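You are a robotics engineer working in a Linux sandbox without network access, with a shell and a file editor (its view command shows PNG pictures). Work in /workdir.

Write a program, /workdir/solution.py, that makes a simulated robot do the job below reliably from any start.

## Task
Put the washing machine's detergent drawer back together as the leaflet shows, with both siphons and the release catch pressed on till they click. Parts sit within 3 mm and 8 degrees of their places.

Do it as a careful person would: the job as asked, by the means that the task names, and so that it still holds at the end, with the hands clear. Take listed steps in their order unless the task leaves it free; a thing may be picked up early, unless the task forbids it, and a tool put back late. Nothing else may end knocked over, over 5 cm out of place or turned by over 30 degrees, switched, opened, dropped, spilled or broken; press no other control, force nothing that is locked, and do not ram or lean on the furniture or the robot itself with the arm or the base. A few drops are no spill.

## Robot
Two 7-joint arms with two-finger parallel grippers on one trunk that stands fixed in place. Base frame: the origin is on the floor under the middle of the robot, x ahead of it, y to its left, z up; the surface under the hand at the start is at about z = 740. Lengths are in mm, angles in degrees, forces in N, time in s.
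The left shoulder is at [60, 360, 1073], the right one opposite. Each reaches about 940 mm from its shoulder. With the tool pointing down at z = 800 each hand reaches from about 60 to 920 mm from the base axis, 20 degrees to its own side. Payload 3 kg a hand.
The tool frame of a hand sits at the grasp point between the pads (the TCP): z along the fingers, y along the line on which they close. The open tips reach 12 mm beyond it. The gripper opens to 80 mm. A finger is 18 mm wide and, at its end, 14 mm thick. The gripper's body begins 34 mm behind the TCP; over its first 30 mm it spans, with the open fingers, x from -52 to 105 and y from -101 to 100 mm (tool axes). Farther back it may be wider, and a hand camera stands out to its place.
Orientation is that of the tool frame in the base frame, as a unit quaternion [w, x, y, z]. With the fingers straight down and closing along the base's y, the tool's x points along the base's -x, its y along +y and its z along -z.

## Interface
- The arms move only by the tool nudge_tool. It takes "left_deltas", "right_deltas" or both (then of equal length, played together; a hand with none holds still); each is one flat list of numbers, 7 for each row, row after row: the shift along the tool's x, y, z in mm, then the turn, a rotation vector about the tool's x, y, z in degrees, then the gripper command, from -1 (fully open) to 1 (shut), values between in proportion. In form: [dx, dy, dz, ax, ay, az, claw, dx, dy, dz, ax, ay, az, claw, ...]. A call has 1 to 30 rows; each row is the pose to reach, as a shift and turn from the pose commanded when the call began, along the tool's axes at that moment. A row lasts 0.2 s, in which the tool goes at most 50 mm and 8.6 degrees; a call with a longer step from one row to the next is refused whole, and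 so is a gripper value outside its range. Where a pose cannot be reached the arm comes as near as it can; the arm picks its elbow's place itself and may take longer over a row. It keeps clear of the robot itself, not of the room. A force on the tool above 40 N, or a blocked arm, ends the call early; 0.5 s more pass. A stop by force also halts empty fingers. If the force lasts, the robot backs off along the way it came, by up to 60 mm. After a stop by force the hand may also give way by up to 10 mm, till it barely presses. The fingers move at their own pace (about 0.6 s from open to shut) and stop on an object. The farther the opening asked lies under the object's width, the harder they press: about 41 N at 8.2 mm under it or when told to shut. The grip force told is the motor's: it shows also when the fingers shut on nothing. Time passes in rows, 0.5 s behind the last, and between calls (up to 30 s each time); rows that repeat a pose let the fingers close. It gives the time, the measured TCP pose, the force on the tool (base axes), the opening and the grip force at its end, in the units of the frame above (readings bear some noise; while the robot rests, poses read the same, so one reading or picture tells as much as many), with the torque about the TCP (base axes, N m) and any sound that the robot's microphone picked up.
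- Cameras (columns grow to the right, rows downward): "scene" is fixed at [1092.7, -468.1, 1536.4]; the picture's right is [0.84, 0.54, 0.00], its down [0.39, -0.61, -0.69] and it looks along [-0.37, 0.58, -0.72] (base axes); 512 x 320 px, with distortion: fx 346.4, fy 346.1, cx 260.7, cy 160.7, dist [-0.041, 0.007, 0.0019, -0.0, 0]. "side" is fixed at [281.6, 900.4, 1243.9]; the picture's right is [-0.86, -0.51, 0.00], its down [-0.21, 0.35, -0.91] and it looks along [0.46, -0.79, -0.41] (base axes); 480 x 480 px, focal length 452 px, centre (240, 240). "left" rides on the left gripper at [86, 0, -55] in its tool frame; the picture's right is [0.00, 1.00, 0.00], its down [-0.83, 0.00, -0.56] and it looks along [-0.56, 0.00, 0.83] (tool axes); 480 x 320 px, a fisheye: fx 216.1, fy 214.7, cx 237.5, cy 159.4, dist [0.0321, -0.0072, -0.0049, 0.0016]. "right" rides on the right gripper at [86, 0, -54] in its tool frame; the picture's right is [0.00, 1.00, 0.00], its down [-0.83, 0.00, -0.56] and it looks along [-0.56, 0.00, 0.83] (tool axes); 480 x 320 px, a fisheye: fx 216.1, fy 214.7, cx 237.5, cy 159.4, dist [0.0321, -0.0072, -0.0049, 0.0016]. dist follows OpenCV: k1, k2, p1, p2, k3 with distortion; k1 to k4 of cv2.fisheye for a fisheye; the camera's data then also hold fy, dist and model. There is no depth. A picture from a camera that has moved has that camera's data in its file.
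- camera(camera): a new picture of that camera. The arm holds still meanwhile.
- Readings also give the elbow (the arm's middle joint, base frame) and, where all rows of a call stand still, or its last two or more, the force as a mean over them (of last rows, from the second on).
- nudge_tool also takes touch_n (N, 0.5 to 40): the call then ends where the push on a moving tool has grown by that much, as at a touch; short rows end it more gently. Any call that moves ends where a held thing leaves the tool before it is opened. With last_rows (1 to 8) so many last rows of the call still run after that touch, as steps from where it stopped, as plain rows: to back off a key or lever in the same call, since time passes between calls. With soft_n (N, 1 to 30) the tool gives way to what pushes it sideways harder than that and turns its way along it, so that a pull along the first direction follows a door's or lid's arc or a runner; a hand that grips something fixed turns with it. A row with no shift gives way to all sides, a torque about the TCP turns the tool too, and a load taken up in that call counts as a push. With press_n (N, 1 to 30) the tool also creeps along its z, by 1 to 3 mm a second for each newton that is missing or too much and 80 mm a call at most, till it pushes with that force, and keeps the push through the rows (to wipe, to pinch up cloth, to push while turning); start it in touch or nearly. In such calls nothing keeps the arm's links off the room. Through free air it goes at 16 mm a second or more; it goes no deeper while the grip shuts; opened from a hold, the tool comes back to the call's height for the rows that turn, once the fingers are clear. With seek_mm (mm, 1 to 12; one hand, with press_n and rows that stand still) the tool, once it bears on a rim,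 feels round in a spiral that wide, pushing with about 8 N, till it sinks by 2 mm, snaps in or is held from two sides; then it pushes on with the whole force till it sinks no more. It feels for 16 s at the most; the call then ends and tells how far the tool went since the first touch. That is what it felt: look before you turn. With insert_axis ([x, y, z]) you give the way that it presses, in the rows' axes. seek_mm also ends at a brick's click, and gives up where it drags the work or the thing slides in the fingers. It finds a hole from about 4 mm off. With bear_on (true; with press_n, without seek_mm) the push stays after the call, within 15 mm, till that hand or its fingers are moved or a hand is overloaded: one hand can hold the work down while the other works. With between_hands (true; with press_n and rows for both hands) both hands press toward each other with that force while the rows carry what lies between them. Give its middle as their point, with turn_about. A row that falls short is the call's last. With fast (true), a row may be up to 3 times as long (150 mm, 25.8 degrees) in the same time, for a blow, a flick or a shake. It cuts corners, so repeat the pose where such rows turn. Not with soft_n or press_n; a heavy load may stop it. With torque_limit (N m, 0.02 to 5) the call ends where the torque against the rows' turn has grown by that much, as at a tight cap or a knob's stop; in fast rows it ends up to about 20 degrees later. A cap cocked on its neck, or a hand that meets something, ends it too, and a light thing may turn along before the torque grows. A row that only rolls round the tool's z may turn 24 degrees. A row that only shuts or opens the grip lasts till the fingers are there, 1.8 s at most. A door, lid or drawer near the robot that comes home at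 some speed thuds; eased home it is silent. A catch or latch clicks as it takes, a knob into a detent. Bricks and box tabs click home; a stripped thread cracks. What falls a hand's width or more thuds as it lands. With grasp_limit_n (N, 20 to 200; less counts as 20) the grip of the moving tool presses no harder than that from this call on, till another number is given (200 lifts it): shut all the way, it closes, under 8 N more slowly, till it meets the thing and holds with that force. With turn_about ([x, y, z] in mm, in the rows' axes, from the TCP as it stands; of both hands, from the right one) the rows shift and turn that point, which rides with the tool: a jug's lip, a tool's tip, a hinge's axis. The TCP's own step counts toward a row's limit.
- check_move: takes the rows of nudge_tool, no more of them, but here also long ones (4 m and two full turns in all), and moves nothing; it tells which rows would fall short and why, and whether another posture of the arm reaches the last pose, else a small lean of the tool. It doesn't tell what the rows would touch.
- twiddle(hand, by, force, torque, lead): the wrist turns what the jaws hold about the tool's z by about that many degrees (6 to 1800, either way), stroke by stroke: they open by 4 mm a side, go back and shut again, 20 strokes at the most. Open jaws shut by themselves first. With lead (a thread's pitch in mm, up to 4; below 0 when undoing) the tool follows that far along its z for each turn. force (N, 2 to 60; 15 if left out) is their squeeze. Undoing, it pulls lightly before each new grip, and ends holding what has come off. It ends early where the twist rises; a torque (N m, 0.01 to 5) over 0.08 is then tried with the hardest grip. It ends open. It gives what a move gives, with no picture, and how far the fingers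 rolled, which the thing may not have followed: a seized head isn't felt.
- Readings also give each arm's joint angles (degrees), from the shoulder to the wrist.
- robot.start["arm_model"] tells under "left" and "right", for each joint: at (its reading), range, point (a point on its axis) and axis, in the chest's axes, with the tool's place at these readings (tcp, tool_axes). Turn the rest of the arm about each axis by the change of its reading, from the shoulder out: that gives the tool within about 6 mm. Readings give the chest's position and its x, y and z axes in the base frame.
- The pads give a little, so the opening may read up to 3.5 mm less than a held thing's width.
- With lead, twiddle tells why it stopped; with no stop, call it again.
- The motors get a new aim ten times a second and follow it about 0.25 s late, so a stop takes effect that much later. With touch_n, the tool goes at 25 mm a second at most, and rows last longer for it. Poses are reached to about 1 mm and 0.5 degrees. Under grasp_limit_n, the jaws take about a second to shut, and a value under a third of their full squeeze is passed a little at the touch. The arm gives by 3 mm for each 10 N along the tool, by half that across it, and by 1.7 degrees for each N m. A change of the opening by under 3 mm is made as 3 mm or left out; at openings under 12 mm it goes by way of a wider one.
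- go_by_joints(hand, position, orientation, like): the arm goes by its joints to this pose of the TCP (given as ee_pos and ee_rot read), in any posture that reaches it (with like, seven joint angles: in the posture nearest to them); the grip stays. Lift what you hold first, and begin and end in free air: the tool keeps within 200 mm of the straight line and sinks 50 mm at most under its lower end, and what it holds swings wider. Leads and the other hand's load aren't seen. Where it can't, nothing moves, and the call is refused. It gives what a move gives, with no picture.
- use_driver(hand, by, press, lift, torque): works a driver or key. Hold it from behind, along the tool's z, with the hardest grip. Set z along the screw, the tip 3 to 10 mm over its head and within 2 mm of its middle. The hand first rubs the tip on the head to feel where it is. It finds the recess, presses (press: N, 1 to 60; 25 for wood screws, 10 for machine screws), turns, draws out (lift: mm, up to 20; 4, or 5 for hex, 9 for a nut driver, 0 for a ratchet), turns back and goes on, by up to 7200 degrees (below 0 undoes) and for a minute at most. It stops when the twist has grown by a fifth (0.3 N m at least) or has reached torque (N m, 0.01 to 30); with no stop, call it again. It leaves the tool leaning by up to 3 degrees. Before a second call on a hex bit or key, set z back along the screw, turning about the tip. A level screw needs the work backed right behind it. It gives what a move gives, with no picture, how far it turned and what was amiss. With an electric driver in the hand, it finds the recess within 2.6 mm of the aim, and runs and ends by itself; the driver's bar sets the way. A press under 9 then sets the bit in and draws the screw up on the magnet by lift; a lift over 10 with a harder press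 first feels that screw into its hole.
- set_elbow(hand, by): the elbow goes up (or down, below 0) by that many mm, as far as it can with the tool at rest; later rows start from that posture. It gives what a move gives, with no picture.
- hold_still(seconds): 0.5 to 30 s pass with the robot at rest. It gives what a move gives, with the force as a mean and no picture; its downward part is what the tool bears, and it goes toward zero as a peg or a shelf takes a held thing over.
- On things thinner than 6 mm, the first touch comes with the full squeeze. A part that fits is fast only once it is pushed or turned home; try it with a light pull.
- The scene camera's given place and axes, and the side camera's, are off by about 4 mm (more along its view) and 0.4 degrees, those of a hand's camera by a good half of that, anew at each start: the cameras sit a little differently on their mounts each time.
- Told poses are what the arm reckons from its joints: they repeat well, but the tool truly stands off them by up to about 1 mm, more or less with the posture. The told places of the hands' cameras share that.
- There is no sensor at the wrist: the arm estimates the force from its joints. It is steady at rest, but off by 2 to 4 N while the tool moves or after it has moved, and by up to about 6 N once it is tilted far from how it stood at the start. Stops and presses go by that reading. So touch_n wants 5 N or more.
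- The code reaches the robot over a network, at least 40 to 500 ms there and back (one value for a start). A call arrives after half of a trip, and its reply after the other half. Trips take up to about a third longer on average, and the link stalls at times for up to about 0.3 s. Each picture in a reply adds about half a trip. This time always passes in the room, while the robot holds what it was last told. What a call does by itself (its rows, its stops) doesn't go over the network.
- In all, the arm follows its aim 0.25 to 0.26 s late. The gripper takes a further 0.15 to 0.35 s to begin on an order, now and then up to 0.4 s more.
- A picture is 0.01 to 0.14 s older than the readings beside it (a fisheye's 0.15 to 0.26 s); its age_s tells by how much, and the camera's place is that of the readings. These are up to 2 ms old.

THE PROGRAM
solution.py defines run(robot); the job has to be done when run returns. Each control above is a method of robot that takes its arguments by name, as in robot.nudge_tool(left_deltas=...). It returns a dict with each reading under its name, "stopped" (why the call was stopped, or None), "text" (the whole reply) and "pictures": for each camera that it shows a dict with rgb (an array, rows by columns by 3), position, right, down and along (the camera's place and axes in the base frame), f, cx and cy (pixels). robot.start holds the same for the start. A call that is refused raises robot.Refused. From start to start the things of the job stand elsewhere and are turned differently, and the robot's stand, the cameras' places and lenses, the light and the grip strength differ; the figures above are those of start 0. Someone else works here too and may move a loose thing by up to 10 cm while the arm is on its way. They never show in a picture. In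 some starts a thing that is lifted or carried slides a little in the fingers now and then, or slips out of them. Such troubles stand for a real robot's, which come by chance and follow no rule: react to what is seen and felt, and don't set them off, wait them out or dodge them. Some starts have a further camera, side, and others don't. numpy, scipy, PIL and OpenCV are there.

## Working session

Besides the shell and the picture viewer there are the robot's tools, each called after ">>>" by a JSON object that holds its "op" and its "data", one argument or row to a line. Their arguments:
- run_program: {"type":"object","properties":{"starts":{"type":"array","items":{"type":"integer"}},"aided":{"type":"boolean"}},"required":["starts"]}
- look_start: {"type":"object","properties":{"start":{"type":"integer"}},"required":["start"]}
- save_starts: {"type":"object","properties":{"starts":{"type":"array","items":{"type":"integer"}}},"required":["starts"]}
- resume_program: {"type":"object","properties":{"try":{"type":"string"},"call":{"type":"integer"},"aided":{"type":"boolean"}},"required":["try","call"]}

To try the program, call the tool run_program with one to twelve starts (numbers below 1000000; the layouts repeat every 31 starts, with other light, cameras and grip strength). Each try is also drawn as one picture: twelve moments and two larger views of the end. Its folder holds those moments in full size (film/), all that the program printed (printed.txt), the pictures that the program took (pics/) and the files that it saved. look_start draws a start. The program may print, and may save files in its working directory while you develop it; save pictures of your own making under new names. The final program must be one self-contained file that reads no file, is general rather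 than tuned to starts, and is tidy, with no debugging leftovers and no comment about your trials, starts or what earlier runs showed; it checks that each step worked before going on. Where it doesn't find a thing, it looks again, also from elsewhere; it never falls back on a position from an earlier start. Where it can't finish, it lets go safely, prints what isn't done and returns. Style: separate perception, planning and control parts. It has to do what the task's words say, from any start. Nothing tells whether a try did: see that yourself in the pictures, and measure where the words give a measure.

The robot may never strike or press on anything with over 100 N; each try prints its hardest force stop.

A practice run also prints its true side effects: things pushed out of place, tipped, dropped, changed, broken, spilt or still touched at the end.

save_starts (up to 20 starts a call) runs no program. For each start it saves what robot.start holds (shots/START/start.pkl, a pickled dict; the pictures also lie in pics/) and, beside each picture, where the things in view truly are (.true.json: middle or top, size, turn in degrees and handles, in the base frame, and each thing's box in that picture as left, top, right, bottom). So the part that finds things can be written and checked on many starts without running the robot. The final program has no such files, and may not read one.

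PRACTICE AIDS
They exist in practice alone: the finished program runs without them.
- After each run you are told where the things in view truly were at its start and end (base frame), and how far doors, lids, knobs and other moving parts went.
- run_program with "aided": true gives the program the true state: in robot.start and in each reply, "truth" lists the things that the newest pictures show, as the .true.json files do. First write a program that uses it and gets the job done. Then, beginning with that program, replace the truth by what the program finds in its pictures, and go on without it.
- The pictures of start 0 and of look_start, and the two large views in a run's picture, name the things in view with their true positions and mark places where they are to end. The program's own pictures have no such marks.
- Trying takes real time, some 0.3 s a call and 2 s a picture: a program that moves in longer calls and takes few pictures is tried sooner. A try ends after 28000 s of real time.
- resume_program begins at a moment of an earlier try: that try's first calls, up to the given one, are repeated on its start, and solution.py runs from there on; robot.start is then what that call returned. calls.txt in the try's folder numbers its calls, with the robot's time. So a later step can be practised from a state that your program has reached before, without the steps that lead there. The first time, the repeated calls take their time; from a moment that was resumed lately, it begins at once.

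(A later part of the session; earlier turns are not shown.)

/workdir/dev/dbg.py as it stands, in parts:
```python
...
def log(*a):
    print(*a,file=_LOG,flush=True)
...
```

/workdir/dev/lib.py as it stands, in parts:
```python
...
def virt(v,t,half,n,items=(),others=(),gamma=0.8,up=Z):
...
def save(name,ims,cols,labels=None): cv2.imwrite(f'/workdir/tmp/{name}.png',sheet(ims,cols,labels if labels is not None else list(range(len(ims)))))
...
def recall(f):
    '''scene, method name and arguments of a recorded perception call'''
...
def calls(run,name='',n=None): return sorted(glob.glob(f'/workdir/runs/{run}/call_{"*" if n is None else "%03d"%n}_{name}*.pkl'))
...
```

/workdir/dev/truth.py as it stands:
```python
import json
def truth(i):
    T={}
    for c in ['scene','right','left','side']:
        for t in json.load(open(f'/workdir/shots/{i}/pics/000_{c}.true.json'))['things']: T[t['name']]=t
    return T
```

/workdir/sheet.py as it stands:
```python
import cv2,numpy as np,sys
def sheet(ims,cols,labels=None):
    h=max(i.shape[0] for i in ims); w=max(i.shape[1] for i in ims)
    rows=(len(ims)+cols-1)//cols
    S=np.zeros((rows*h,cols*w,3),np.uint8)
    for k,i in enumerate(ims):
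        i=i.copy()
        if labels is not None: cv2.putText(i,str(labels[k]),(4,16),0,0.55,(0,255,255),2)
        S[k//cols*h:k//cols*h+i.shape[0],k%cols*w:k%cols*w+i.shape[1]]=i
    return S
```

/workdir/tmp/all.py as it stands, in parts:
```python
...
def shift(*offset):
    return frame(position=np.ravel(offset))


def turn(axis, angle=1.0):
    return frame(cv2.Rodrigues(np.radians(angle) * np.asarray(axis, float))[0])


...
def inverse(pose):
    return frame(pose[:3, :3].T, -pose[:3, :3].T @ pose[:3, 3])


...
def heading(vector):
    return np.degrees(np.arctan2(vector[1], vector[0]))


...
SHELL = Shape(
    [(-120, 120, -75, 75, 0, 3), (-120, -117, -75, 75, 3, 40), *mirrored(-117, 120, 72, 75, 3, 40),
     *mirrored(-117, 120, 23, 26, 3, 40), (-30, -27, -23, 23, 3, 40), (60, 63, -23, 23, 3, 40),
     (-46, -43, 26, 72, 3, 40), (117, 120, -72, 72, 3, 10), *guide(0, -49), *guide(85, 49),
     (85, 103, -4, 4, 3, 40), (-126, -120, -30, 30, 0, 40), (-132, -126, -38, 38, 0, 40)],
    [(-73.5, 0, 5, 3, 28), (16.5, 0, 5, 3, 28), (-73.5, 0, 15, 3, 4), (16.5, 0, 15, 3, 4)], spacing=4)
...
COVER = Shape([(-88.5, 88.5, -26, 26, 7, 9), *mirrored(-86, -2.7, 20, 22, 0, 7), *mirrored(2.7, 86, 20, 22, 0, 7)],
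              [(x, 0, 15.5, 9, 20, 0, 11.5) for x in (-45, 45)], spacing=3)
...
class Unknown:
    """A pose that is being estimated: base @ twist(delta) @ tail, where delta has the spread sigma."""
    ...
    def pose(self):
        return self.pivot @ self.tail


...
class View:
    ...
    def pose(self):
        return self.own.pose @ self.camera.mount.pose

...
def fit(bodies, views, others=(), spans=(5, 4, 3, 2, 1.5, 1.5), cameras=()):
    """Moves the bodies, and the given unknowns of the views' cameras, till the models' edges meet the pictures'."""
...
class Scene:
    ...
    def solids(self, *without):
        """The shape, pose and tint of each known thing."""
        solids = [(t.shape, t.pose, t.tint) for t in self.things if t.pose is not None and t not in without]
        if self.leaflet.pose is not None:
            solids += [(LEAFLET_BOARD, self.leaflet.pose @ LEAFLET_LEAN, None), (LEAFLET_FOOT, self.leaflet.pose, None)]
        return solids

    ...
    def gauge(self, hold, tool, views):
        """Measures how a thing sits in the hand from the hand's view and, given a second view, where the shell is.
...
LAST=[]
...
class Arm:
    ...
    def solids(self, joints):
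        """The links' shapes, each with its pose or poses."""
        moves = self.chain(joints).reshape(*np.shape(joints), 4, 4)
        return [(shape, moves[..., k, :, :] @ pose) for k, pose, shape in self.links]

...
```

View /workdir/tmp/cv.png

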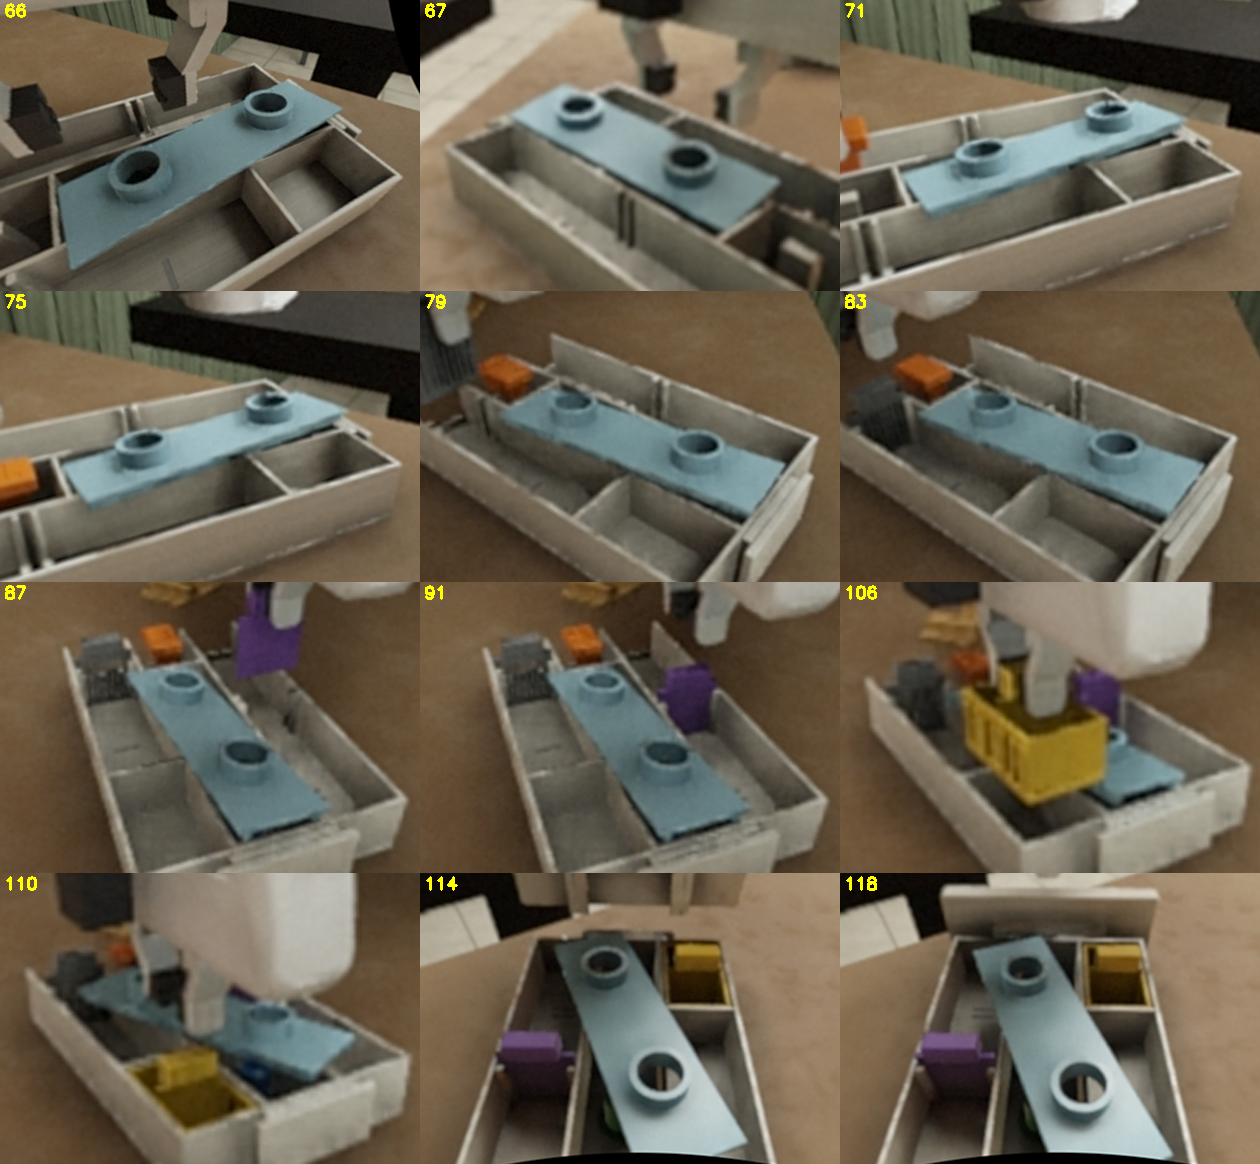

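```bash
cd /workdir && grep -n "" runs/024_start296/log.txt | awk '/== advance \(cover\)/{f=1} /== advance \(release catch\)/{f=0} f' | cut -d: -f2- | sed 's/ q \[.*//; s/  */ /g' | cut -c1-330; cat dev/hooks.py | head -70
```

```text
== advance (cover)
== pick (cover)
-- choose_grasp (cover) -> (Hold(left cover w31) [686.9 111.9 739.4 y-13.6 t0.3] [0.0 0.0 0.0 y0.0 t0.0]) 0.2s
 [263] t=470.2 nudge r n=4 [593.3, -109.9, 841.1] F [0.7, -1.2, 0.4] o 27.9
 [264] t=472.4 nudge r n=3 [593.3, -109.9, 841.1] F [0.5, -1.0, 0.5] o 80.1
 [265] t=475.0 go_by r n=0 {'like': [-11.0, -34.0, -1.0, 156.0, -0.0, 58.0, -11.0]} [400.0, -430.5, 1039.8] F [-1.0, 1.5, 0.9] o 80.1
 [266] t=475.8 nudge r n=1 [400.4, -430.4, 1039.9] F [-1.1, 1.5, 1.1] o 80.1
 [267] t=477.5 nudge l n=3 [400.5, 430.1, 1039.6] F [1.2, 0.8, -0.6] o 42.0
 [268] t=480.6 go_by l n=0 {'like': [21.0, 47.0, 1.0, 84.0, -1.0, 49.0, -82.0]} [731.1, 101.0, 831.7] F [0.0, -0.4, 0.4] o 42.0
 [269] t=482.0 nudge l n=4 [730.4, 101.3, 806.2] F [0.7, -0.1, 1.2] o 42.0
 [270] snap 60 left
-- track (cover v60) -> True (<6986 c0.90 e0.74 s0.96> <6985 c0.90 e0.74 s0.96>) [687.5 112.0 740.0 y-13.4 t0.2] 0.1s
 [271] t=483.8 nudge l n=4 [730.8, 102.0, 797.1] F [-0.2, -0.5, 1.0] o 42.0
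 [272] t=486.4 nudge l n=10 {'touch_n': 12} [730.9, 101.5, 762.5] F [0.7, -1.3, 1.1] o 42.0
 [273] snap 61 left
-- track (cover v61) -> True (<4948 c0.85 e0.69 s0.90> <4736 c0.83 e0.40 s0.80>) [687.8 112.4 739.9 y-13.3 t0.2] 0.1s
 [274] t=487.8 nudge l n=2 [732.0, 101.3, 761.7] F [2.3, -1.9, 1.2] o 42.0
 [275] t=488.8 nudge l n=2 [731.1, 102.2, 761.5] F [2.1, -1.5, 0.9] o 42.0
 [276] t=490.5 nudge l n=3 [731.1, 102.3, 761.5] F [2.4, -1.1, 1.2] o 30.0
-- choose_way (Hold(left cover w31)) -> Way(0.2 [556.6 -83.6 773.2 y-34.7 t0.1] True None) 0.0s
== insert ([556.6 -83.6 773.2 y-34.7 t0.1])
 [277] t=492.4 nudge l n=6 [730.4, 102.4, 861.5] F [0.7, -0.8, 0.0] o 30.0
 [278] t=494.5 go_by l n=0 {'like': [40.0, 43.0, 1.0, 87.0, -1.0, 50.0, -83.0]} [594.4, -107.9, 861.1] F [0.5, -1.6, 0.5] o 30.0
 [279] t=496.7 nudge l n=4 [593.2, -109.3, 818.8] F [1.1, 0.7, 0.8] o 30.0
 [280] t=500.6 go_by r n=0 {'like': [-1.0, 14.0, 2.0, 120.0, 32.0, 57.0, -124.0]} [605.9, -278.5, 941.2] F [-0.5, 0.2, 1.6] o 80.1
 [281] t=501.4 nudge r n=1 [605.9, -278.9, 941.1] F [-0.4, -0.2, 2.2] o 80.1
== line_up ([-28.5 -0.0 33.8 y0.0 t0.0] 12.20)
 [282] snap 62 left
 [283] snap 63 right
-- gauge (Hold(left cover w31) (v62 v63)) -> True ((0.24 0.35 694) ((0.43 696 [ 1.9 0.1 -1.1 0.3 1.1 -1.2] [0.2 0.2 0.2 0.1 0.4 0.1]) (0.61 1378 [ 0.2 -0.4 -0.4 0.1 -0.4 0.1] [0.1 0.1 0.1 0.1 0.1 0. ]) [ 0.6 0.3 -1.6 -0. 0. -0. ])) [554.2 -86.9 795.6 y-33.4 t1.3] 3.0s
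 [284] t=507.2 nudge l n=9 [595.5, -107.3, 809.9] F [0.2, -0.4, 1.7] o 30.0
== line_up ([-28.5 -0.0 33.8 y0.0 t0.0] 8.70)
 [285] snap 64 left
 [286] snap 65 right
-- gauge (Hold(left cover w31) (v64 v65)) -> True ((0.38 0.41 695) ((0.44 695 [0.1 0. 0.4 0.1 0.3 0.1] [0.2 0.2 0.2 0.1 0.4 0.1]) (0.60 1367 [-0.5 0.1 -0.6 -0. -0.2 0. ] [0.1 0.1 0.1 0.1 0.1 0. ]) [ 0.6 0.6 -1.8 -0. -0. -0. ])) [557.1 -83.9 786.0 y-35.0 t0.6] 2.9s
 [287] t=512.1 nudge l n=5 [595.2, -107.0, 806.2] F [0.1, -0.6, 1.7] o 30.0
 [288] t=514.0 nudge l n=6 [595.3, -107.8, 803.0] F [-1.5, 2.5, 10.8] o 30.0
 [289] t=515.0 nudge l n=2 [594.9, -107.3, 803.0] F [-0.8, 0.5, 5.7] o 30.0
 [290] t=532.2 nudge l n=3 {'press_n': 8, 'seek_mm': 2, 'insert_axis': [0.0322198151863396, -0.0015009230676866266, 0.9994796800032021]} [597.0, -107.5, 798.9] F [1.9, -0.2, 8.7] o 30.3
== push_home ([-28.5 -0.0 33.8 y0.0 t0.0] 2)
 [291] t=533.1 nudge l n=1 [597.3, -107.4, 798.6] F [2.3, 0.9, 14.3] o 30.3
 [292] t=534.1 nudge l n=2 [597.5, -107.6, 798.3] F [0.8, 2.1, 17.0] o 30.3
 [293] t=534.9 nudge l n=1 [597.4, -107.7, 798.6] F [2.6, 0.2, 10.7] o 30.3
-- push_home ([-28.5 -0.0 33.8 y0.0 t0.0] 2) -> True (1.31) 0.0s
 [294] t=537.2 nudge l n=3 [597.0, -107.4, 799.0] F [0.5, -2.1, 2.7] o 40.2
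 [295] t=538.8 nudge l n=5 [596.0, -108.0, 840.3] F [-0.1, -1.4, 0.3] o 40.2
 [296] snap 66 left
 [297] snap 67 right
-- misfit (cover (v66 v67)) -> (0.39 0.72) ((0.30 0.30 0.30) ((0.30 559 [-0.3 -0. 0.1 0.5 -0.5 0.3] [0.2 0.2 0.3 0.4 0.3 0.2]) (0.41 1361 [-0.7 -1.1 0.2 -0.3 -0.1 0.8] [0.1 0.1 0.2 0.1 0.1 0.1]))) [555.5 -84.9 774.2 y-33.7 t0.7] 0.3s
 [298] t=543.1 go_by r n=0 {'like': [-11.0, -34.0, -1.0, 156.0, -0.0, 58.0, -11.0]} [399.7, -430.1, 1040.1] F [1.1, -0.8, 0.4] o 80.1
 [299] t=543.9 nudge r n=1 [399.8, -429.9, 1040.0] F [1.4, -0.3, 0.6] o 80.1
def _fmt(x):
    if isinstance(x,Guess): return f'<{x.evidence:.0f} c{x.contrast:.2f} e{x.edges:.2f} s{x.skin:.2f}>'
    if isinstance(x,Thing): return x.name
    if isinstance(x,Way): return f'Way({x.cost:.1f} {_fmt(x.pose)} {x.home} {_fmt(x.taker)})'
    if isinstance(x,Hold): return f'Hold({x.hand} {x.thing.name} w{x.width})'
    if isinstance(x,np.ndarray) and x.shape==(4,4): return f'[{x[0,3]:.1f} {x[1,3]:.1f} {x[2,3]:.1f} y{heading(x[:3,0]):.1f} t{np.degrees(np.arccos(np.clip(x[2,2],-1,1))):.1f}]'
    if isinstance(x,(list,tuple)): return '('+' '.join(_fmt(y) for y in x)+')'
    if isinstance(x,View): return f'v{getattr(x,"n","")}'
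    if isinstance(x,(float,np.floating)): return f'{x:.2f}'
    if callable(x): return 'f'
    return str(x)
def _err(th):
    T=_ROBOT.truth.get(NAMES.get(th.name))
    if T is None or th.pose is None: return ''
    return f' err {th.middle-T["centre"]} tilt {T["tilt"]}'
_C=[0]
def _state(job): return dict(poses={t.name:t.pose for t in [*job.scene.things,job.scene.leaflet]},facing={t.name:t.facing for t in job.scene.things},seated={t.name:s for t,s in job.scene.seated.items()},low=job.scene.low,high=job.scene.high,mounts={h:dict(c.mount.__dict__) for h,c in job.rig.cameras.items()},tints={h:c.table_tints for h,c in job.rig.cameras.items()},hold=job.hold and (job.hold.hand,job.hold.thing.name,job.hold.grasp,job.hold.width),asked=job.rig.asked)
def _wrap(cls,name,before=False):
    f=getattr(cls,name)
    def g(self,*a,**k):
        if before: log(f'== {name}',_fmt(a))
        t=_tm.process_time(); LAST.clear()
        if cls is Scene and name!='chart':
            def enc(x): return ('T',x.name) if isinstance(x,Thing) else ('H',x.hand,x.thing.name,x.grasp,x.width) if isinstance(x,Hold) else ('V',x.n,[(gripper,l[1]) and l[1] for l in x.limbs]) if isinstance(x,View) else ('L',[enc(y) for y in x]) if isinstance(x,list) else ('X',x)
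            _pk.dump(dict(name=name,args=[enc(x) for x in a],state=_state(_JOB)),open(f'call_{_N[0]-1:03d}_{name}_{_C[0]:03d}.pkl','wb')); _C[0]+=1
        try: r=f(self,*a,**k)
        except Setback as e:
            if name=='advance': log('!! SETBACK',e)
            raise
        except Exception as e:
            if name=='advance':
                import traceback; log('!! CRASH',traceback.format_exc()); print('CRASH',repr(e))
            raise
        th=next((x.thing if isinstance(x,Hold) else x for x in a if isinstance(x,(Thing,Hold))),None)
        if not before or name=='push_home': log(f'-- {name}',_fmt(a[:3]) if cls is not Scene else _fmt([x for x in a if not isinstance(x,np.ndarray)]),'->',_fmt(r),_fmt(LAST) if LAST else '',(_fmt(th.pose)+_err(th)) if th and cls is Scene else '',f'{_tm.process_time()-t:.1f}s')
        return r
    setattr(cls,name,g)
for n in ('locate','track','gauge','misfit','scrutinise','doubts','sightings'): _wrap(Scene,n)
for n in ('choose_grasp','choose_way','blocker'): _wrap(Planner,n)
for n in ('advance','pick','put_down','insert','find','inspect','push_home','line_up','hand_over'): _wrap(Job,n,True)
_look=Rig.look
def _look2(self,h):
    v=_look(self,h); v.n=_N[0]-1; return v
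Rig.look=_look2
_run=run
def run(robot):
    global _ROBOT,_JOB
    _ROBOT=_Spy(robot); job=_JOB=Job(_ROBOT)
    _adv=job.advance
    def adv(th):
        _pk.dump(_state(job),open(f'state_{_ROBOT.n:04d}.pkl','wb'))
        if not hasattr(job,'told'): job.told=1; log('mounts',[c.mount.base[:3,3] for c in job.rig.cameras.values()],[c.mount.delta for c in job.rig.cameras.values()],'room',job.scene.low,job.scene.high,_fmt(job.scene.leaflet.pose),*[t.name+_err(t)+'\n' for t in job.scene.things])
        _adv(th)
    job.advance=adv
    try: job.run()
    finally: log('trouble',repr(job.trouble)); log('cpu',_tm.process_time(),'wall',_tm.time()-_T0)
```

```bash
cd /workdir && cat src/20_perception.py
```

```text
# ======================================================================================
# Perception
# ======================================================================================

class Unknown:
    """A pose that is being estimated: base @ twist(delta) @ tail, where delta has the spread sigma."""

    def __init__(self, base, sigma, tail=np.eye(4), shape=None):
        self.base, self.sigma, self.tail, self.shape = base, np.array(sigma, float), tail, shape
        self.delta = np.zeros(6)
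        self.support = self.count = 0
        self.spread = self.sigma

    @property
    def quality(self):
        """The part of the shape's visible edges that the last fit found in the pictures."""
        return self.support / (self.count + 5)

    @property
    def pivot(self):
        return self.base @ twist(self.delta)

    @property
    def pose(self):
        return self.pivot @ self.tail


def told_pose(picture):
    axes = Rotation.from_matrix(np.column_stack([picture[k] for k in ("right", "down", "along")]))
    return frame(axes.as_matrix(), picture["position"])


class Camera:
    """A hand's camera: its told and its estimated place on the tool, and how the table's colour looks to it."""

    def __init__(self, told):
        self.told = told
        self.mount = Unknown(np.eye(4), (3, 3, 3, 0.3, 0.3, 0.3), told)
        self.table_tints = []

    def calibrate(self, views):
        """Finds the camera's place from the open fingers, which alone stay sharp in the mean of its views."""
        mean = np.mean([view.rgb for view in views], 0).astype(np.uint8)
        blend, starts = View({**views[0].picture, "rgb": mean}, Camera(self.told), []), []
        for offset in itertools.product(range(-4, 5, 2), range(-4, 5, 2), range(-8, 9, 4)):
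            starts.append(Unknown(blend.own.base, self.mount.sigma, shape=OPEN_FINGERS))
            starts[-1].delta[:3] = self.told[:3, :3] @ offset
            fit(starts[-1:], [blend], spans=(5, 3, 2, 1.5))
        fingers = max(starts, key=lambda start: start.quality)
        LAST.append((fingers.quality, fingers.delta.round(2)))
        if fingers.quality > 0.45:
            self.mount = Unknown(inverse(twist(fingers.delta)), (0.1, 0.1, 0.1, 0.12, 0.2, 0.2), self.told)


class View:
    """A picture of a hand's fisheye camera."""
    FIELD = np.radians(61)
    ARM_ERROR = (1, 1, 1, 0.1, 0.1, 0.1)
    # By how many pixels blur and shading may make a thing's whole contour seem wider or narrower.
    HALO = 0.6
    # Log ratios of red to green and of blue to green, less those of the table.
    # Glare and shade make the two blues, and wood, yellow and orange, run into one another.
    TINTS = {"table": {(0, 0)}, "pale": {(-0.21, 0.24)}, "green": {(-0.72, -0.28)}, "purple": {(0.18, 0.72)},
             "sky": {(-0.48, 0.39), (-0.53, 0.56)}, "blue": {(-0.53, 0.56), (-0.85, 0.72)},
             "wood": {(0.06, -0.24), (0.13, -0.5), (-0.08, -0.38)},
             "warm": {(0.13, -0.5), (-0.08, -0.38), (0.38, -0.32), (0.02, -0.9), (0.33, -0.8)}}

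    def __init__(self, picture, camera, limbs):
        self.own = Unknown(told_pose(picture) @ inverse(camera.told), self.ARM_ERROR)
        self.picture, self.camera, self.limbs, self.rgb = picture, camera, limbs, picture["rgb"]
        self.focal = np.array([picture["f"], picture["fy"]])
        self.centre = np.array([picture["cx"], picture["cy"]])
        self.lens = np.r_[np.array(picture["dist"])[::-1], 1]
        smooth = cv2.GaussianBlur(self.rgb.astype(np.float32) / 255, (0, 0), 0.6)
        self.lab = cv2.cvtColor(smooth, cv2.COLOR_RGB2Lab)
        logs = np.log(smooth + 0.03)
        self.tints = logs[..., ::2] - logs[..., 1:2]
        self._shares = None
        self._note_table_tint()

    def _note_table_tint(self):
        points = level_grid((700, 0, TABLE), (250, 450), 20).reshape(-1, 3)
        tints = sample(self.tints, self.project(points[None])[0])[0][self.sees(points)]
        brown = tints[tints[:, 0] - tints[:, 1] > 0.25]
        if len(brown) > 100:
            self.camera.table_tints.append(np.median(brown, 0))

    def share(self, tint):
        """For each pixel, how likely it is to show that tint rather than another."""
        if self._shares is None:
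            tints = self.tints - np.median(self.camera.table_tints or [(0.22, -0.3)], 0).astype(np.float32)
            shades = list(set.union(*self.TINTS.values()))
            merits = np.array([-((tints - np.float32(shade)) ** 2).sum(2) / 0.025 for shade in shades])
            weights = np.exp(merits - merits.max(0))
            shares = dict(zip(shades, 255 * weights / weights.sum(0)))
            self._shares = {name: sum(shares[shade] for shade in own).astype(np.uint8)
                            for name, own in self.TINTS.items()}
        return self._shares[tint]

    @property
    def eye(self):
        return self.pose[:3, 3]

    @property
    def pose(self):
        return self.own.pose @ self.camera.mount.pose

    def project(self, points):
        """The pixels of points, and whether they lie in the picture."""
        local = apply(inverse(self.pose), points)
        radius = np.hypot(local[..., 0], local[..., 1]) + 1e-9
        angle = np.arctan2(radius, local[..., 2])
        bent = angle * np.polyval(self.lens, angle ** 2)
        pixels = self.centre + self.focal * local[..., :2] * (bent / radius)[..., None]
        inside = (pixels > 3) & (pixels < np.array(self.rgb.shape[1::-1]) - 4)
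        return pixels, (angle < self.FIELD) & inside.all(-1)

    def sees(self, points, others=(), margin=1.5):
        """Which points are in the picture and hidden neither by the robot nor by the other solids."""
        seen = self.project(points)[1]
        seen[seen] = unhidden(points[seen], self.eye, (*self.limbs, *others), margin)
        return seen

    def find_edges(self, points, tangent, across, span):
        """How many pixels across each model edge the picture's edge lies, and how clear it is."""
        scale = np.linalg.norm(points - self.eye, axis=1, keepdims=True) / self.focal[0]
        pixel, normal, side = self.project(np.stack([points, points + across * scale, points + tangent * scale]))[0]
        steps = np.arange(-span - 1, span + 1.01, 0.5)
        lines = pixel[:, None] + steps[:, None] * (normal - pixel)[:, None]
        profile = sum(sample(self.lab, lines + k * (side - pixel)[:, None]) for k in (-1, 0, 1)) / 3
        slope = np.linalg.norm(profile[:, 2:] - profile[:, :-2], axis=2)
        left, peak, right = slope[:, :-2], slope[:, 1:-1], slope[:, 2:]
        merit = np.sqrt(peak) * np.exp(-(steps[2:-2] / span) ** 2) * ((peak > left) & (peak >= right))
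        rows, best = np.arange(len(points)), merit.argmax(1)
        left, peak, right = left[rows, best], peak[rows, best], right[rows, best]
        offset = steps[2:-2][best] + 0.25 * np.clip((right - left) / (2 * peak - left - right + 1e-6), -1, 1)
        faint = (profile[..., 0].mean(1) / 14).clip(1.3, 3)
        return offset, (merit.max(1) > 0) * peak ** 2 / (peak ** 2 + faint ** 2), scale


def sample(image, pixels):
    return cv2.remap(image, pixels.astype(np.float32), None, cv2.INTER_LINEAR, borderMode=cv2.BORDER_REPLICATE)


def level_grid(centre, half, cell):
    """A level grid of points around centre; x grows with the column and y with the row."""
    columns, rows = (np.arange(-n, n + 1) * cell for n in np.round(np.broadcast_to(half, 2) / cell).astype(int))
    return np.stack([*np.meshgrid(columns, rows), np.zeros((len(rows), len(columns)))], -1) + centre


def edge_terms(body, view, others, span):
    """The offsets of a body's visible edges in a view, their clarity, their derivatives by the body's pose
    and by the view's, and which of them are contours."""
    pose = body.pose
    points, tangent, across, contour, index = body.shape.outline(apply(inverse(pose), view.eye))
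    points, tangent, across = apply(pose, points), tangent @ pose[:3, :3].T, across @ pose[:3, :3].T
    seen = view.sees(points, others)
    if not seen.any():
        return None
    points, tangent, across = points[seen], tangent[seen], across[seen]
    offset, clarity, scale = view.find_edges(points, tangent, across, span)
    clarity *= np.where(contour[seen] | (body.shape.edges[index[seen], 12] == 0), 1, 0.15)

    def derivative(about):
        moment = np.radians(np.cross(points - about[:3, 3], across))
        return np.c_[across @ about[:3, :3], moment @ about[:3, :3]] / scale
    return offset, clarity, derivative(body.pivot), -derivative(view.own.pivot), contour[seen]


def fit(bodies, views, others=(), spans=(5, 4, 3, 2, 1.5, 1.5), cameras=()):
    """Moves the bodies, and the given unknowns of the views' cameras, till the models' edges meet the pictures'."""
    unknowns = [*bodies, *cameras]
    slot = {id(u): slice(6 * k, 6 * k + 6) for k, u in enumerate(unknowns)}
    prior = np.concatenate([u.sigma for u in unknowns]) ** -2
    for span in spans:
        matrix, pull = np.diag(prior), -prior * np.concatenate([u.delta for u in unknowns])
        for body in bodies:
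            body.support = body.count = 0
            around = [*others, *((b.shape, b.pose) for b in bodies if b is not body)]
            for view in views:
                terms = edge_terms(body, view, around, span)
                if terms is None:
                    continue
                offset, clarity, by_body, by_camera, contour = terms
                jacobian = np.zeros((len(offset), len(prior)))
                for unknown, block in ((body, by_body), (view.own, by_camera), (view.camera.mount, by_camera)):
                    if id(unknown) in slot:
                        jacobian[:, slot[id(unknown)]] = block
                rest = offset
                for _ in range(2):
                    weights = clarity / (1 + (rest / (0.5 * span)) ** 2) ** 2
                    halo = weights * contour / (weights @ contour + View.HALO ** -2)
                    rest = offset - contour * (halo @ offset).clip(-View.HALO, View.HALO)
                weighted = jacobian.T * weights
                weighted -= np.outer(weighted @ contour, halo)
                matrix += weighted @ jacobian
                pull += weighted @ offset
                body.support += clarity @ np.exp(-rest ** 2)
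                body.count += len(offset)
        covariance = np.linalg.inv(matrix)
        step = covariance @ pull
        for unknown in unknowns:
            unknown.delta = unknown.delta + step[slot[id(unknown)]]
            unknown.spread = np.sqrt(np.diag(covariance)[slot[id(unknown)]])
```

```bash
cd /workdir && sed -n '72,120p' dev/lib.py; grep -n "def on_level" -A8 src/25_search.py;  grep -n "def least_quality" -A6 src/25_search.py; grep -n "def skin" -A16 src/25_search.py; python - <<'P'
import re,glob,collections,numpy as np
D=collections.defaultdict(list); G=collections.defaultdict(list)
for f in sorted(glob.glob('/workdir/runs/019*/log.txt')+glob.glob('/workdir/runs/02*/log.txt')):
    for l in open(f):
        m=re.match(r'-- misfit \((.*?) \(v',l)
        if m:
            q=re.findall(r'\((\d\.\d\d) (\d+) \[',l)
            if len(q)==2: D[m[1]].append((float(q[0][0]),float(q[1][0]),f[14:26]))
        m=re.match(r'-- gauge \(Hold\(\w+ (.*?) w[\d.]+\) \(v\d+ v\d+\)\) -> (\w+) \(\((\S+) (\S+)',l)
        if m:
            q=re.findall(r'\((\d\.\d\d) (\d+) \[',l)
            if len(q)>=2: G[m[1]].append((float(q[-2][0]),float(q[-1][0]),float(m[3]),f[14:26]))
for k,v in D.items(): print('misfit',k,len(v),np.percentile([x[0] for x in v],[0,5,25,50,100]).round(2),np.percentile([x[1] for x in v],[0,5,50]).round(2),sorted(v)[:4])
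for k,v in G.items(): print('gauge',k,len(v),np.percentile([x[0] for x in v],[0,5,25,50,100]).round(2),sorted(v)[:5] if k=='cover' else '')
P
```

```text
    fs=sorted(glob.glob(f'/workdir/runs/{run}/state_*.pkl')); f=[x for x in fs if int(x[-8:-4])<call][-1]
    return unstate(pickle.load(open(f,'rb')))
def unstate(s):
    sc=_SC; cams=newmounts()
    for t in [*sc.things,sc.leaflet]: t.pose=s['poses'][t.name]
    for t in sc.things: t.facing=s['facing'][t.name]
    sc.by={t.name:t for t in sc.things}; sc.seated={sc.by[k]:v for k,v in s['seated'].items()}; sc.low,sc.high=s['low'],s['high']
    for h in cams: cams[h].mount.__dict__.update(s['mounts'][h]); cams[h].told=cams[h].mount.tail; cams[h].table_tints=list(s['tints'][h])
    sc.hold=s['hold']
    return sc,cams
_SC=Scene()
def recall(f):
    '''scene, method name and arguments of a recorded perception call'''
    c=pickle.load(open(f,'rb')); sc,cams=unstate(c['state']); run=f.split('/')[-2]; links=[l[2] for l in _ARM.links]
    def dec(x):
        if x[0]=='T': return sc.by[x[1]]
        if x[0]=='H': return Hold(x[1],sc.by[x[2]],x[3],x[4])
        if x[0]=='L': return [dec(y) for y in x[1]]
        if x[0]=='V':
            v=snap(run,x[1],cams); d=v.data; v.limbs=list(zip([gripper(d[v.hand+'_opening']),gripper(d[opposite(v.hand)+'_opening']),*links],x[2])); v.truth={t['name']:t for t in d.get('truth',[])}; return v
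        return x[1]
    return sc,c['name'],[dec(x) for x in c['args']]
def calls(run,name='',n=None): return sorted(glob.glob(f'/workdir/runs/{run}/call_{"*" if n is None else "%03d"%n}_{name}*.pkl'))
_ARM=Rig(FakeRobot(0)).arms['left']
NAMES={'shell':'detergent drawer shell','blue siphon':'blue siphon','green siphon':'green siphon','cover':'siphon cover','release catch':'release catch','sieve':'fluff sieve','gate':'liquid gate','basket':'tab basket','front panel':'front panel','block':'slotted block'}
def over(v,items,others=(),k=2):
    im=cv2.resize(v.rgb[...,::-1],None,fx=k,fy=k,interpolation=cv2.INTER_CUBIC)
    for j,(shape,pose) in enumerate(items):
        p=apply(pose,shape.outline(apply(inverse(pose),v.eye))[0]); p=p[v.sees(p,others)]
        for x,y in (v.project(p)[0]+.5)*k-.5: cv2.circle(im,(int(round(x*4)),int(round(y*4))),4,[(0,0,255),(0,255,0),(255,0,255)][j%3],-1,cv2.LINE_AA,2)
    return im
def charted(r):
    c=pickle.load(open('/workdir/tmp/charts.pkl','rb'))[r]; V=load(r)[:len(c['own'])]; sc=Scene()
    for v,o,m in zip(V,c['own'],c['mount']): v.own.delta=o; v.mount.delta=m
    for t in [*sc.things,sc.leaflet]: t.pose=c['poses'][t.name]
    sc.by={t.name:t for t in sc.things}; sc.low,sc.high=c['low'],c['high']
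    return sc,V
RUNS=[f'011_start{i}' for i in range(31,42)]+['009_start19','009_start27','012_start34','012_start36','012_start51']
139:def on_level(shape, pose, play=5.0, tilt=0.2):
140-    """The unknown pose of a thing that rests about at pose."""
141-    pivot = shift(apply(pose, shape.middle))
142-    return Unknown(pivot, (play, play, max(0.8, 2 * tilt), tilt, tilt, play), inverse(pivot) @ pose, shape)
143-
144-
145-def upright(pose):
146-    """The nearest pose that stands level on the table."""
147-    return shift(*pose[:2, 3], TABLE) @ turn(Z, heading(pose[:3, 0]))
150:def least_quality(shape):
151-    """The part of a shape's edges that a view has to confirm; the shell's parallel walls fit some also elsewhere."""
152-    return 0.41 if shape is SHELL else 0.28
153-
154-
155-def skin(thing, pose, views, others):
156-    """The part of a thing's visible edges that has its tint on the inside."""
155:def skin(thing, pose, views, others):
156-    """The part of a thing's visible edges that has its tint on the inside."""
157-    shares = []
158-    for view in views:
159-        points, _, across, contour, _ = thing.shape.outline(apply(inverse(pose), view.eye))
160-        points = apply(pose, points - 1.5 * across * contour[:, None])
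161-        shares += list(sample(view.share(thing.tint), view.project(points[None])[0])[0][view.sees(points, others)])
162-    return np.mean(shares or 0) / 255
163-
164-
165-def polish(thing, pose, views, others, play=5.0, tilt=0.2):
166-    """The guess that comes of fitting the thing's edges, beginning at pose."""
167-    body = on_level(thing.shape, pose, play, tilt)
168-    fit([body], views, others, spans=(6, 5, 4, 3, 2, 1.5, 1.5))
169-    guess = appraise(thing, body.pose, views, others)
170-    guess.edges, guess.skin = body.quality, skin(thing, body.pose, views, others)
171-    return guess
misfit blue siphon 54 [0.33 0.47 0.51 0.53 0.59] [0.59 0.63 0.7 ] [(0.33, 0.59, '024_start231'), (0.45, 0.63, '023_start222'), (0.46, 0.72, '024_start226'), (0.48, 0.68, '019_start100')]
misfit green siphon 54 [0.44 0.47 0.51 0.55 0.64] [0.45 0.62 0.71] [(0.44, 0.63, '024_start231'), (0.46, 0.7, '021_start133'), (0.46, 0.71, '024_start234'), (0.47, 0.75, '023_start219')]
misfit cover 54 [0.3  0.57 0.64 0.67 0.76] [0.41 0.59 0.68] [(0.3, 0.41, '024_start296'), (0.53, 0.58, '024_start231'), (0.56, 0.61, '023_start222'), (0.57, 0.59, '020_start142')]
misfit release catch 53 [0.47 0.58 0.6  0.63 0.74] [0.57 0.59 0.69] [(0.47, 0.57, '024_start223'), (0.56, 0.59, '020_start142'), (0.57, 0.58, '023_start217'), (0.58, 0.66, '024_start228')]
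misfit sieve 53 [0.31 0.37 0.45 0.49 0.6 ] [0.6  0.62 0.7 ] [(0.31, 0.63, '020_start142'), (0.34, 0.7, '024_start296'), (0.35, 0.66, '024_start265'), (0.38, 0.67, '024_start231')]
misfit gate 53 [0.46 0.48 0.55 0.58 0.69] [0.56 0.61 0.71] [(0.46, 0.71, '020_start111'), (0.46, 0.74, '020_start98/'), (0.47, 0.62, '023_start222'), (0.49, 0.56, '020_start142')]
misfit basket 53 [0.47 0.51 0.58 0.63 0.75] [0.55 0.57 0.68] [(0.47, 0.63, '019_start107'), (0.48, 0.73, '023_start217'), (0.5, 0.56, '023_start222'), (0.52, 0.79, '023_start214')]
misfit front panel 53 [0.32 0.35 0.45 0.49 0.59] [0.51 0.57 0.73] [(0.32, 0.55, '019_start107'), (0.33, 0.74, '020_start124'), (0.34, 0.76, '023_start218'), (0.35, 0.64, '024_start265')]
gauge blue siphon 108 [0.41 0.53 0.58 0.62 0.73] 
gauge green siphon 108 [0.41 0.5  0.57 0.62 0.7 ] 
gauge cover 108 [0.43 0.48 0.54 0.57 0.73] [(0.43, 0.61, 0.24, '024_start296'), (0.44, 0.6, 0.38, '024_start296'), (0.45, 0.57, 0.36, '023_start217'), (0.46, 0.64, 0.35, '020_start125'), (0.47, 0.58, 0.35, '023_start217')]
gauge release catch 106 [0.4  0.45 0.51 0.55 0.7 ] 
gauge sieve 106 [0.47 0.55 0.63 0.68 0.81] 
gauge gate 106 [0.58 0.64 0.7  0.72 0.84] 
gauge basket 106 [0.53 0.58 0.64 0.66 0.76] 
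gauge front panel 106 [0.39 0.43 0.47 0.51 0.62] 
```

```bash
cd /workdir && cat > dev/t63.py <<'P'
exec(open('/workdir/dev/lib.py').read())
run='024_start296'
ims=[]
for n in (63,65):
    f=calls(run,'gauge',n)[0]; sc,name,a=recall(f); hold,tool,V=a
    print('grasp before',hold.grasp.round(3))
    r=sc.gauge(hold,tool,V); print(r,LAST[-2:], hold.grasp.round(3))
    items=[(COVER,hold.thing.pose),(SHELL,sc.shell.pose)]
    for v in V: ims.append(virt(v,(556,-85,790),(125,85),640,items))
save('cv',ims,2)
P
python dev/t63.py
```

```text
grasp before [[  0.     1.    -0.    -0.18]
 [  1.    -0.    -0.   -44.92]
 [ -0.    -0.    -1.    21.63]
 [  0.     0.     0.     1.  ]]
True [(np.float64(0.23535974154256412), np.float64(0.34587891535670995), 694), [(np.float64(0.43), 696, array([ 1.9,  0.1, -1.1,  0.3,  1.1, -1.2]), array([0.2, 0.2, 0.2, 0.1, 0.4, 0.1])), (np.float64(0.61), 1378, array([ 0.2, -0.4, -0.4,  0.1, -0.4,  0.1]), array([0.1, 0.1, 0.1, 0.1, 0.1, 0. ])), array([ 0.6,  0.3, -1.6, -0. ,  0. , -0. ])]] [[  0.02   1.    -0.02  -3.67]
 [  1.    -0.02   0.   -44.87]
 [  0.    -0.02  -1.    23.44]
 [  0.     0.     0.     1.  ]]
grasp before [[  0.02   1.    -0.02  -3.67]
 [  1.    -0.02   0.   -44.87]
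 [  0.    -0.02  -1.    23.44]
 [  0.     0.     0.     1.  ]]
True [(np.float64(0.37638498570530676), np.float64(0.4123693507327316), 695), [(np.float64(0.44), 695, array([0.1, 0. , 0.4, 0.1, 0.3, 0.1]), array([0.2, 0.2, 0.2, 0.1, 0.4, 0.1])), (np.float64(0.6), 1367, array([-0.5,  0.1, -0.6, -0. , -0.2,  0. ]), array([0.1, 0.1, 0.1, 0.1, 0.1, 0. ])), array([ 0.6,  0.6, -1.8, -0. , -0. , -0. ])]] [[  0.02   1.    -0.03  -3.4 ]
 [  1.    -0.02   0.   -44.9 ]
 [  0.    -0.03  -1.    23.74]
 [  0.     0.     0.     1.  ]]
```

View /workdir/tmp/cv.png

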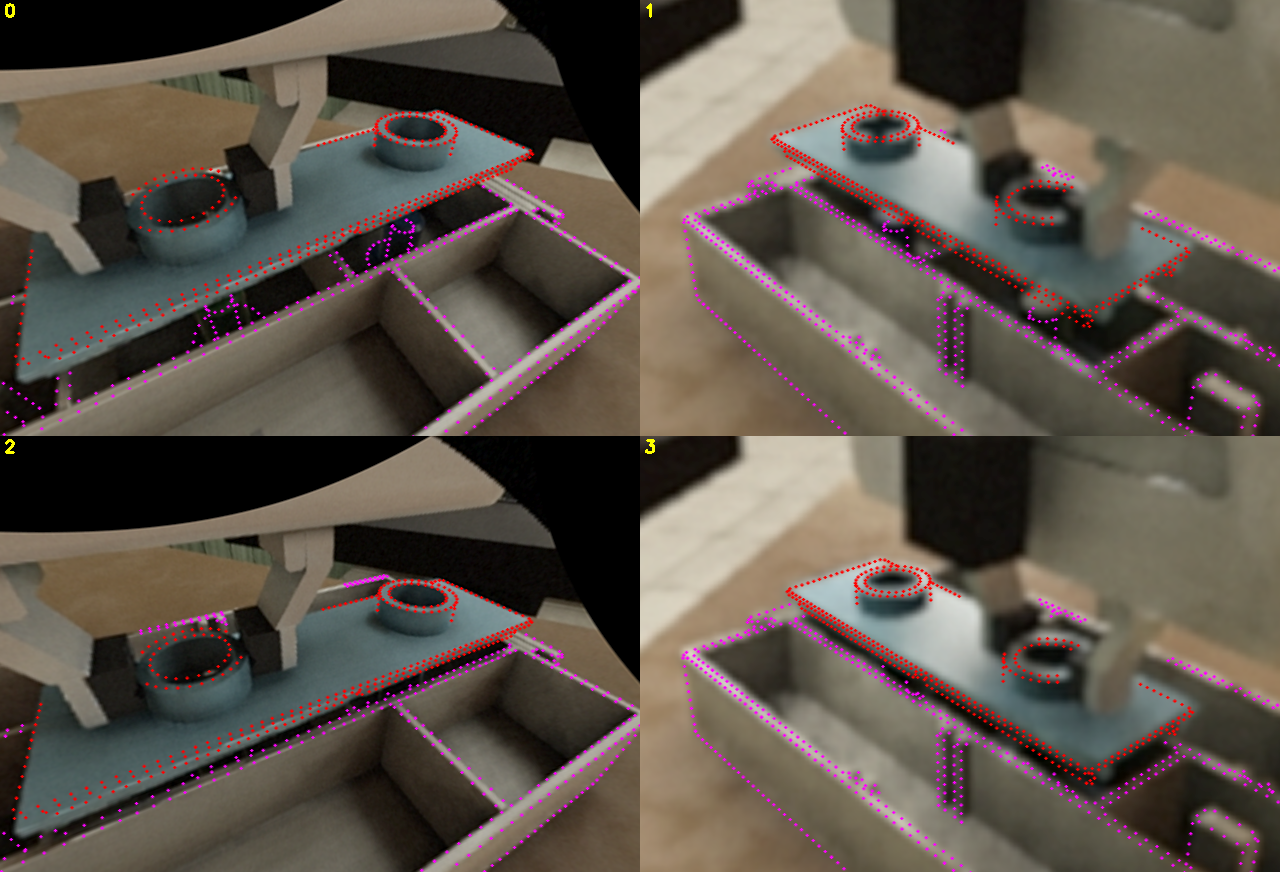

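```bash
cd /workdir && cat > dev/t64.py <<'P'
exec(open('/workdir/dev/lib.py').read())
run='024_start296'
f=calls(run,'gauge',63)[0]; sc,name,a=recall(f); hold,tool,V=a
g0=hold.grasp.copy(); sc.gauge(hold,tool,V); thing=hold.thing
around=sc.solids(thing); res=[]
for dx,dz,ry,rz,rx in itertools.product((-4,0,4),(0,4,8),(-8,0,8),(-8,-4,0,4,8),(-3,0,3)):
    b=Unknown(tool,(4,0.3,4,3,4.5,3),shift(dx,0,dz)@turn(Y,ry)@turn(Z,rz)@turn(X,rx)@g0,thing.shape)
    fit([b],V,around,(6,5,4,3,2,1.5)); d=inverse(tool)@b.pose@inverse(g0)
    res.append((round(b.quality,2),(dx,dz,ry,rz,rx),d[:3,3].round(1),Rotation.from_matrix(d[:3,:3]).as_rotvec(degrees=True).round(1),b.pose))
res.sort(key=lambda r:-r[0])
for r in res[:6]+res[40:200:30]: print(*r[:4])
print(sum(r[0]>res[0][0]-0.03 for r in res),len(res))
print([r[1] for r in res if r[0]>res[0][0]-0.03 and r[1][2]==0 and r[1][4]==0])
save('cv',[virt(v,(556,-85,790),(125,85),640,[(COVER,res[0][4])]) for v in V],2)
P
time python dev/t64.py
```

```text
0.55 (0, 0, 0, -4, 0) [-0.2  0.2  1.9] [ 0.3  1.  -2.9]
0.52 (0, 0, -8, -4, -3) [-0.2  0.1  1.8] [ 0.1  0.1 -2.9]
0.5 (-4, 4, 0, 0, 3) [-1.5  0.2  3. ] [ 0.9  0.4 -2.1]
0.5 (0, 0, 8, -4, 0) [-0.5  0.2  1.9] [ 0.4  2.  -2.9]
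0.48 (0, 4, 0, -4, 0) [0.9 0.3 2.3] [ 0.5  0.2 -3.4]
0.48 (4, 0, 8, -4, 0) [1.1 0.1 2. ] [ 0.3  0.9 -3.5]
0.38 (4, 0, 0, -8, 0) [1.8 0.3 1.4] [ 0.  -0.7 -5.2]
0.35 (4, 4, 8, -8, 0) [2.7 0.3 3.5] [ 0.2  5.3 -5.8]
0.33 (4, 4, 8, -8, -3) [ 2.  -0.2  5.1] [-3.3  7.9 -6.6]
0.31 (-4, 8, 8, -4, -3) [-3.2  0.1  6.5] [-3.6  6.8 -4.4]
0.3 (0, 8, -8, 4, -3) [-0.1  0.3  7.3] [-3.4 -9.2  3.9]
0.29 (4, 4, 0, 0, -3) [ 3.3 -0.1  4.2] [-2.8  1.9  0.6]
1 405
[(0, 0, 0, -4, 0)]
real	0m30.885s
user	0m30.375s
sys	0m0.488s
```

View /workdir/tmp/cv.png

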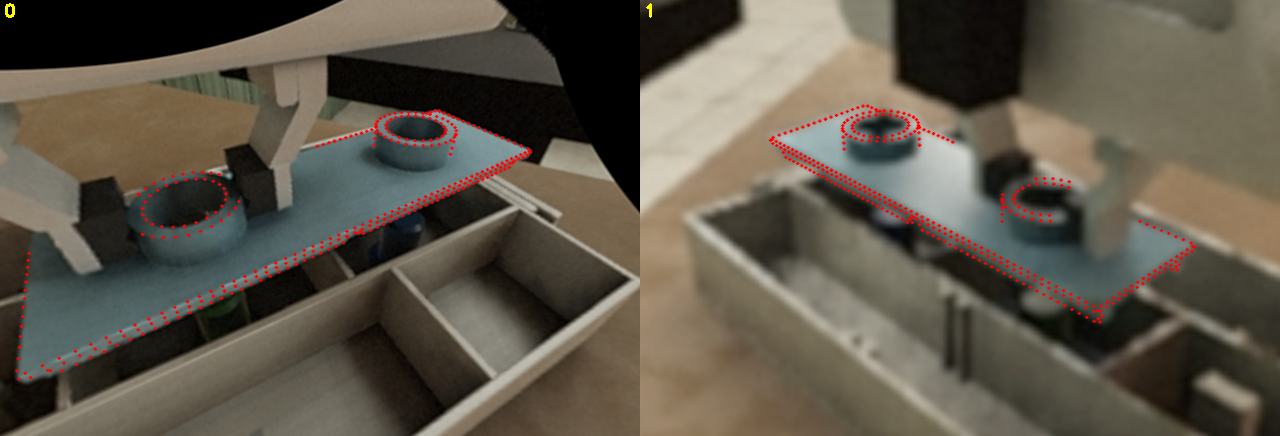

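```bash
cd /workdir && cp -r src src_bak_ctx7 && nproc && free -g | head -2 && cat > dev/t65.py <<'P'
exec(open('/workdir/dev/lib.py').read())
import copy
def climb(body, views, others, steps, rounds=5):
    for _ in range(rounds):
        rivals=[]
        for step in steps:
            r=copy.copy(body); r.delta=body.delta+step; fit([r],views,others,spans=(3,2,1.5,1.5)); rivals.append(r)
        best=max(rivals,key=lambda b:b.quality)
        if best.quality<body.quality+0.012: break
        body=best
    return body
def axes(s): return [x for x in (*np.diag(s),*-np.diag(s)) if x.any()]
if __name__=='__main__':
  run='024_start296'
  for n in (63,65):
    f=calls(run,'gauge',n)[0]; sc,name,a=recall(f); hold,tool,V=a
    g0=hold.grasp.copy(); sc.gauge(hold,tool,V); thing=hold.thing; around=sc.solids(thing)
    for nm,start in (('after',hold.grasp),('prior',g0)):
      for s in ((2.5,0,2.5,2,4,2),(2,0,2,1.5,3,1.5),(3,0,3,3,5,3)):
        b=Unknown(tool,(4,0.3,4,2,4.5,3),start,thing.shape); fit([b],V,around,(2,1.5)); q0=b.quality
        b=climb(b,V,around,axes(s)); print(n,nm,s,round(q0,2),round(b.quality,2),(inverse(tool)@b.pose)[:3,3].round(1),round(heading((inverse(tool)@b.pose)[:3,0]),1))
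P
time python dev/t65.py
```

```text
2
               total        used        free      shared  buff/cache   available
Mem:               3           0           3           0           0           3
63 after (2.5, 0, 2.5, 2, 4, 2) 0.44 0.55 [ -2.3 -44.7  23.3] 87.0
63 after (2, 0, 2, 1.5, 3, 1.5) 0.44 0.54 [ -2.4 -44.7  23.3] 87.2
63 after (3, 0, 3, 3, 5, 3) 0.44 0.44 [ -3.6 -44.8  23.4] 88.6
63 prior (2.5, 0, 2.5, 2, 4, 2) 0.29 0.54 [ -2.3 -44.7  23.2] 87.1
63 prior (2, 0, 2, 1.5, 3, 1.5) 0.29 0.55 [ -2.3 -44.8  23.3] 86.9
63 prior (3, 0, 3, 3, 5, 3) 0.29 0.52 [ -1.9 -44.8  23. ] 86.7
65 after (2.5, 0, 2.5, 2, 4, 2) 0.46 0.46 [ -3.4 -44.9  23.8] 88.7
65 after (2, 0, 2, 1.5, 3, 1.5) 0.46 0.54 [ -2.3 -44.9  23.7] 87.3
65 after (3, 0, 3, 3, 5, 3) 0.46 0.46 [ -3.4 -44.9  23.8] 88.7
65 prior (2.5, 0, 2.5, 2, 4, 2) 0.44 0.44 [ -3.5 -44.8  23.5] 88.7
65 prior (2, 0, 2, 1.5, 3, 1.5) 0.44 0.54 [ -2.3 -44.9  23.7] 87.3
65 prior (3, 0, 3, 3, 5, 3) 0.44 0.44 [ -3.5 -44.8  23.5] 88.7
real	0m21.139s
user	0m20.618s
sys	0m0.512s
```

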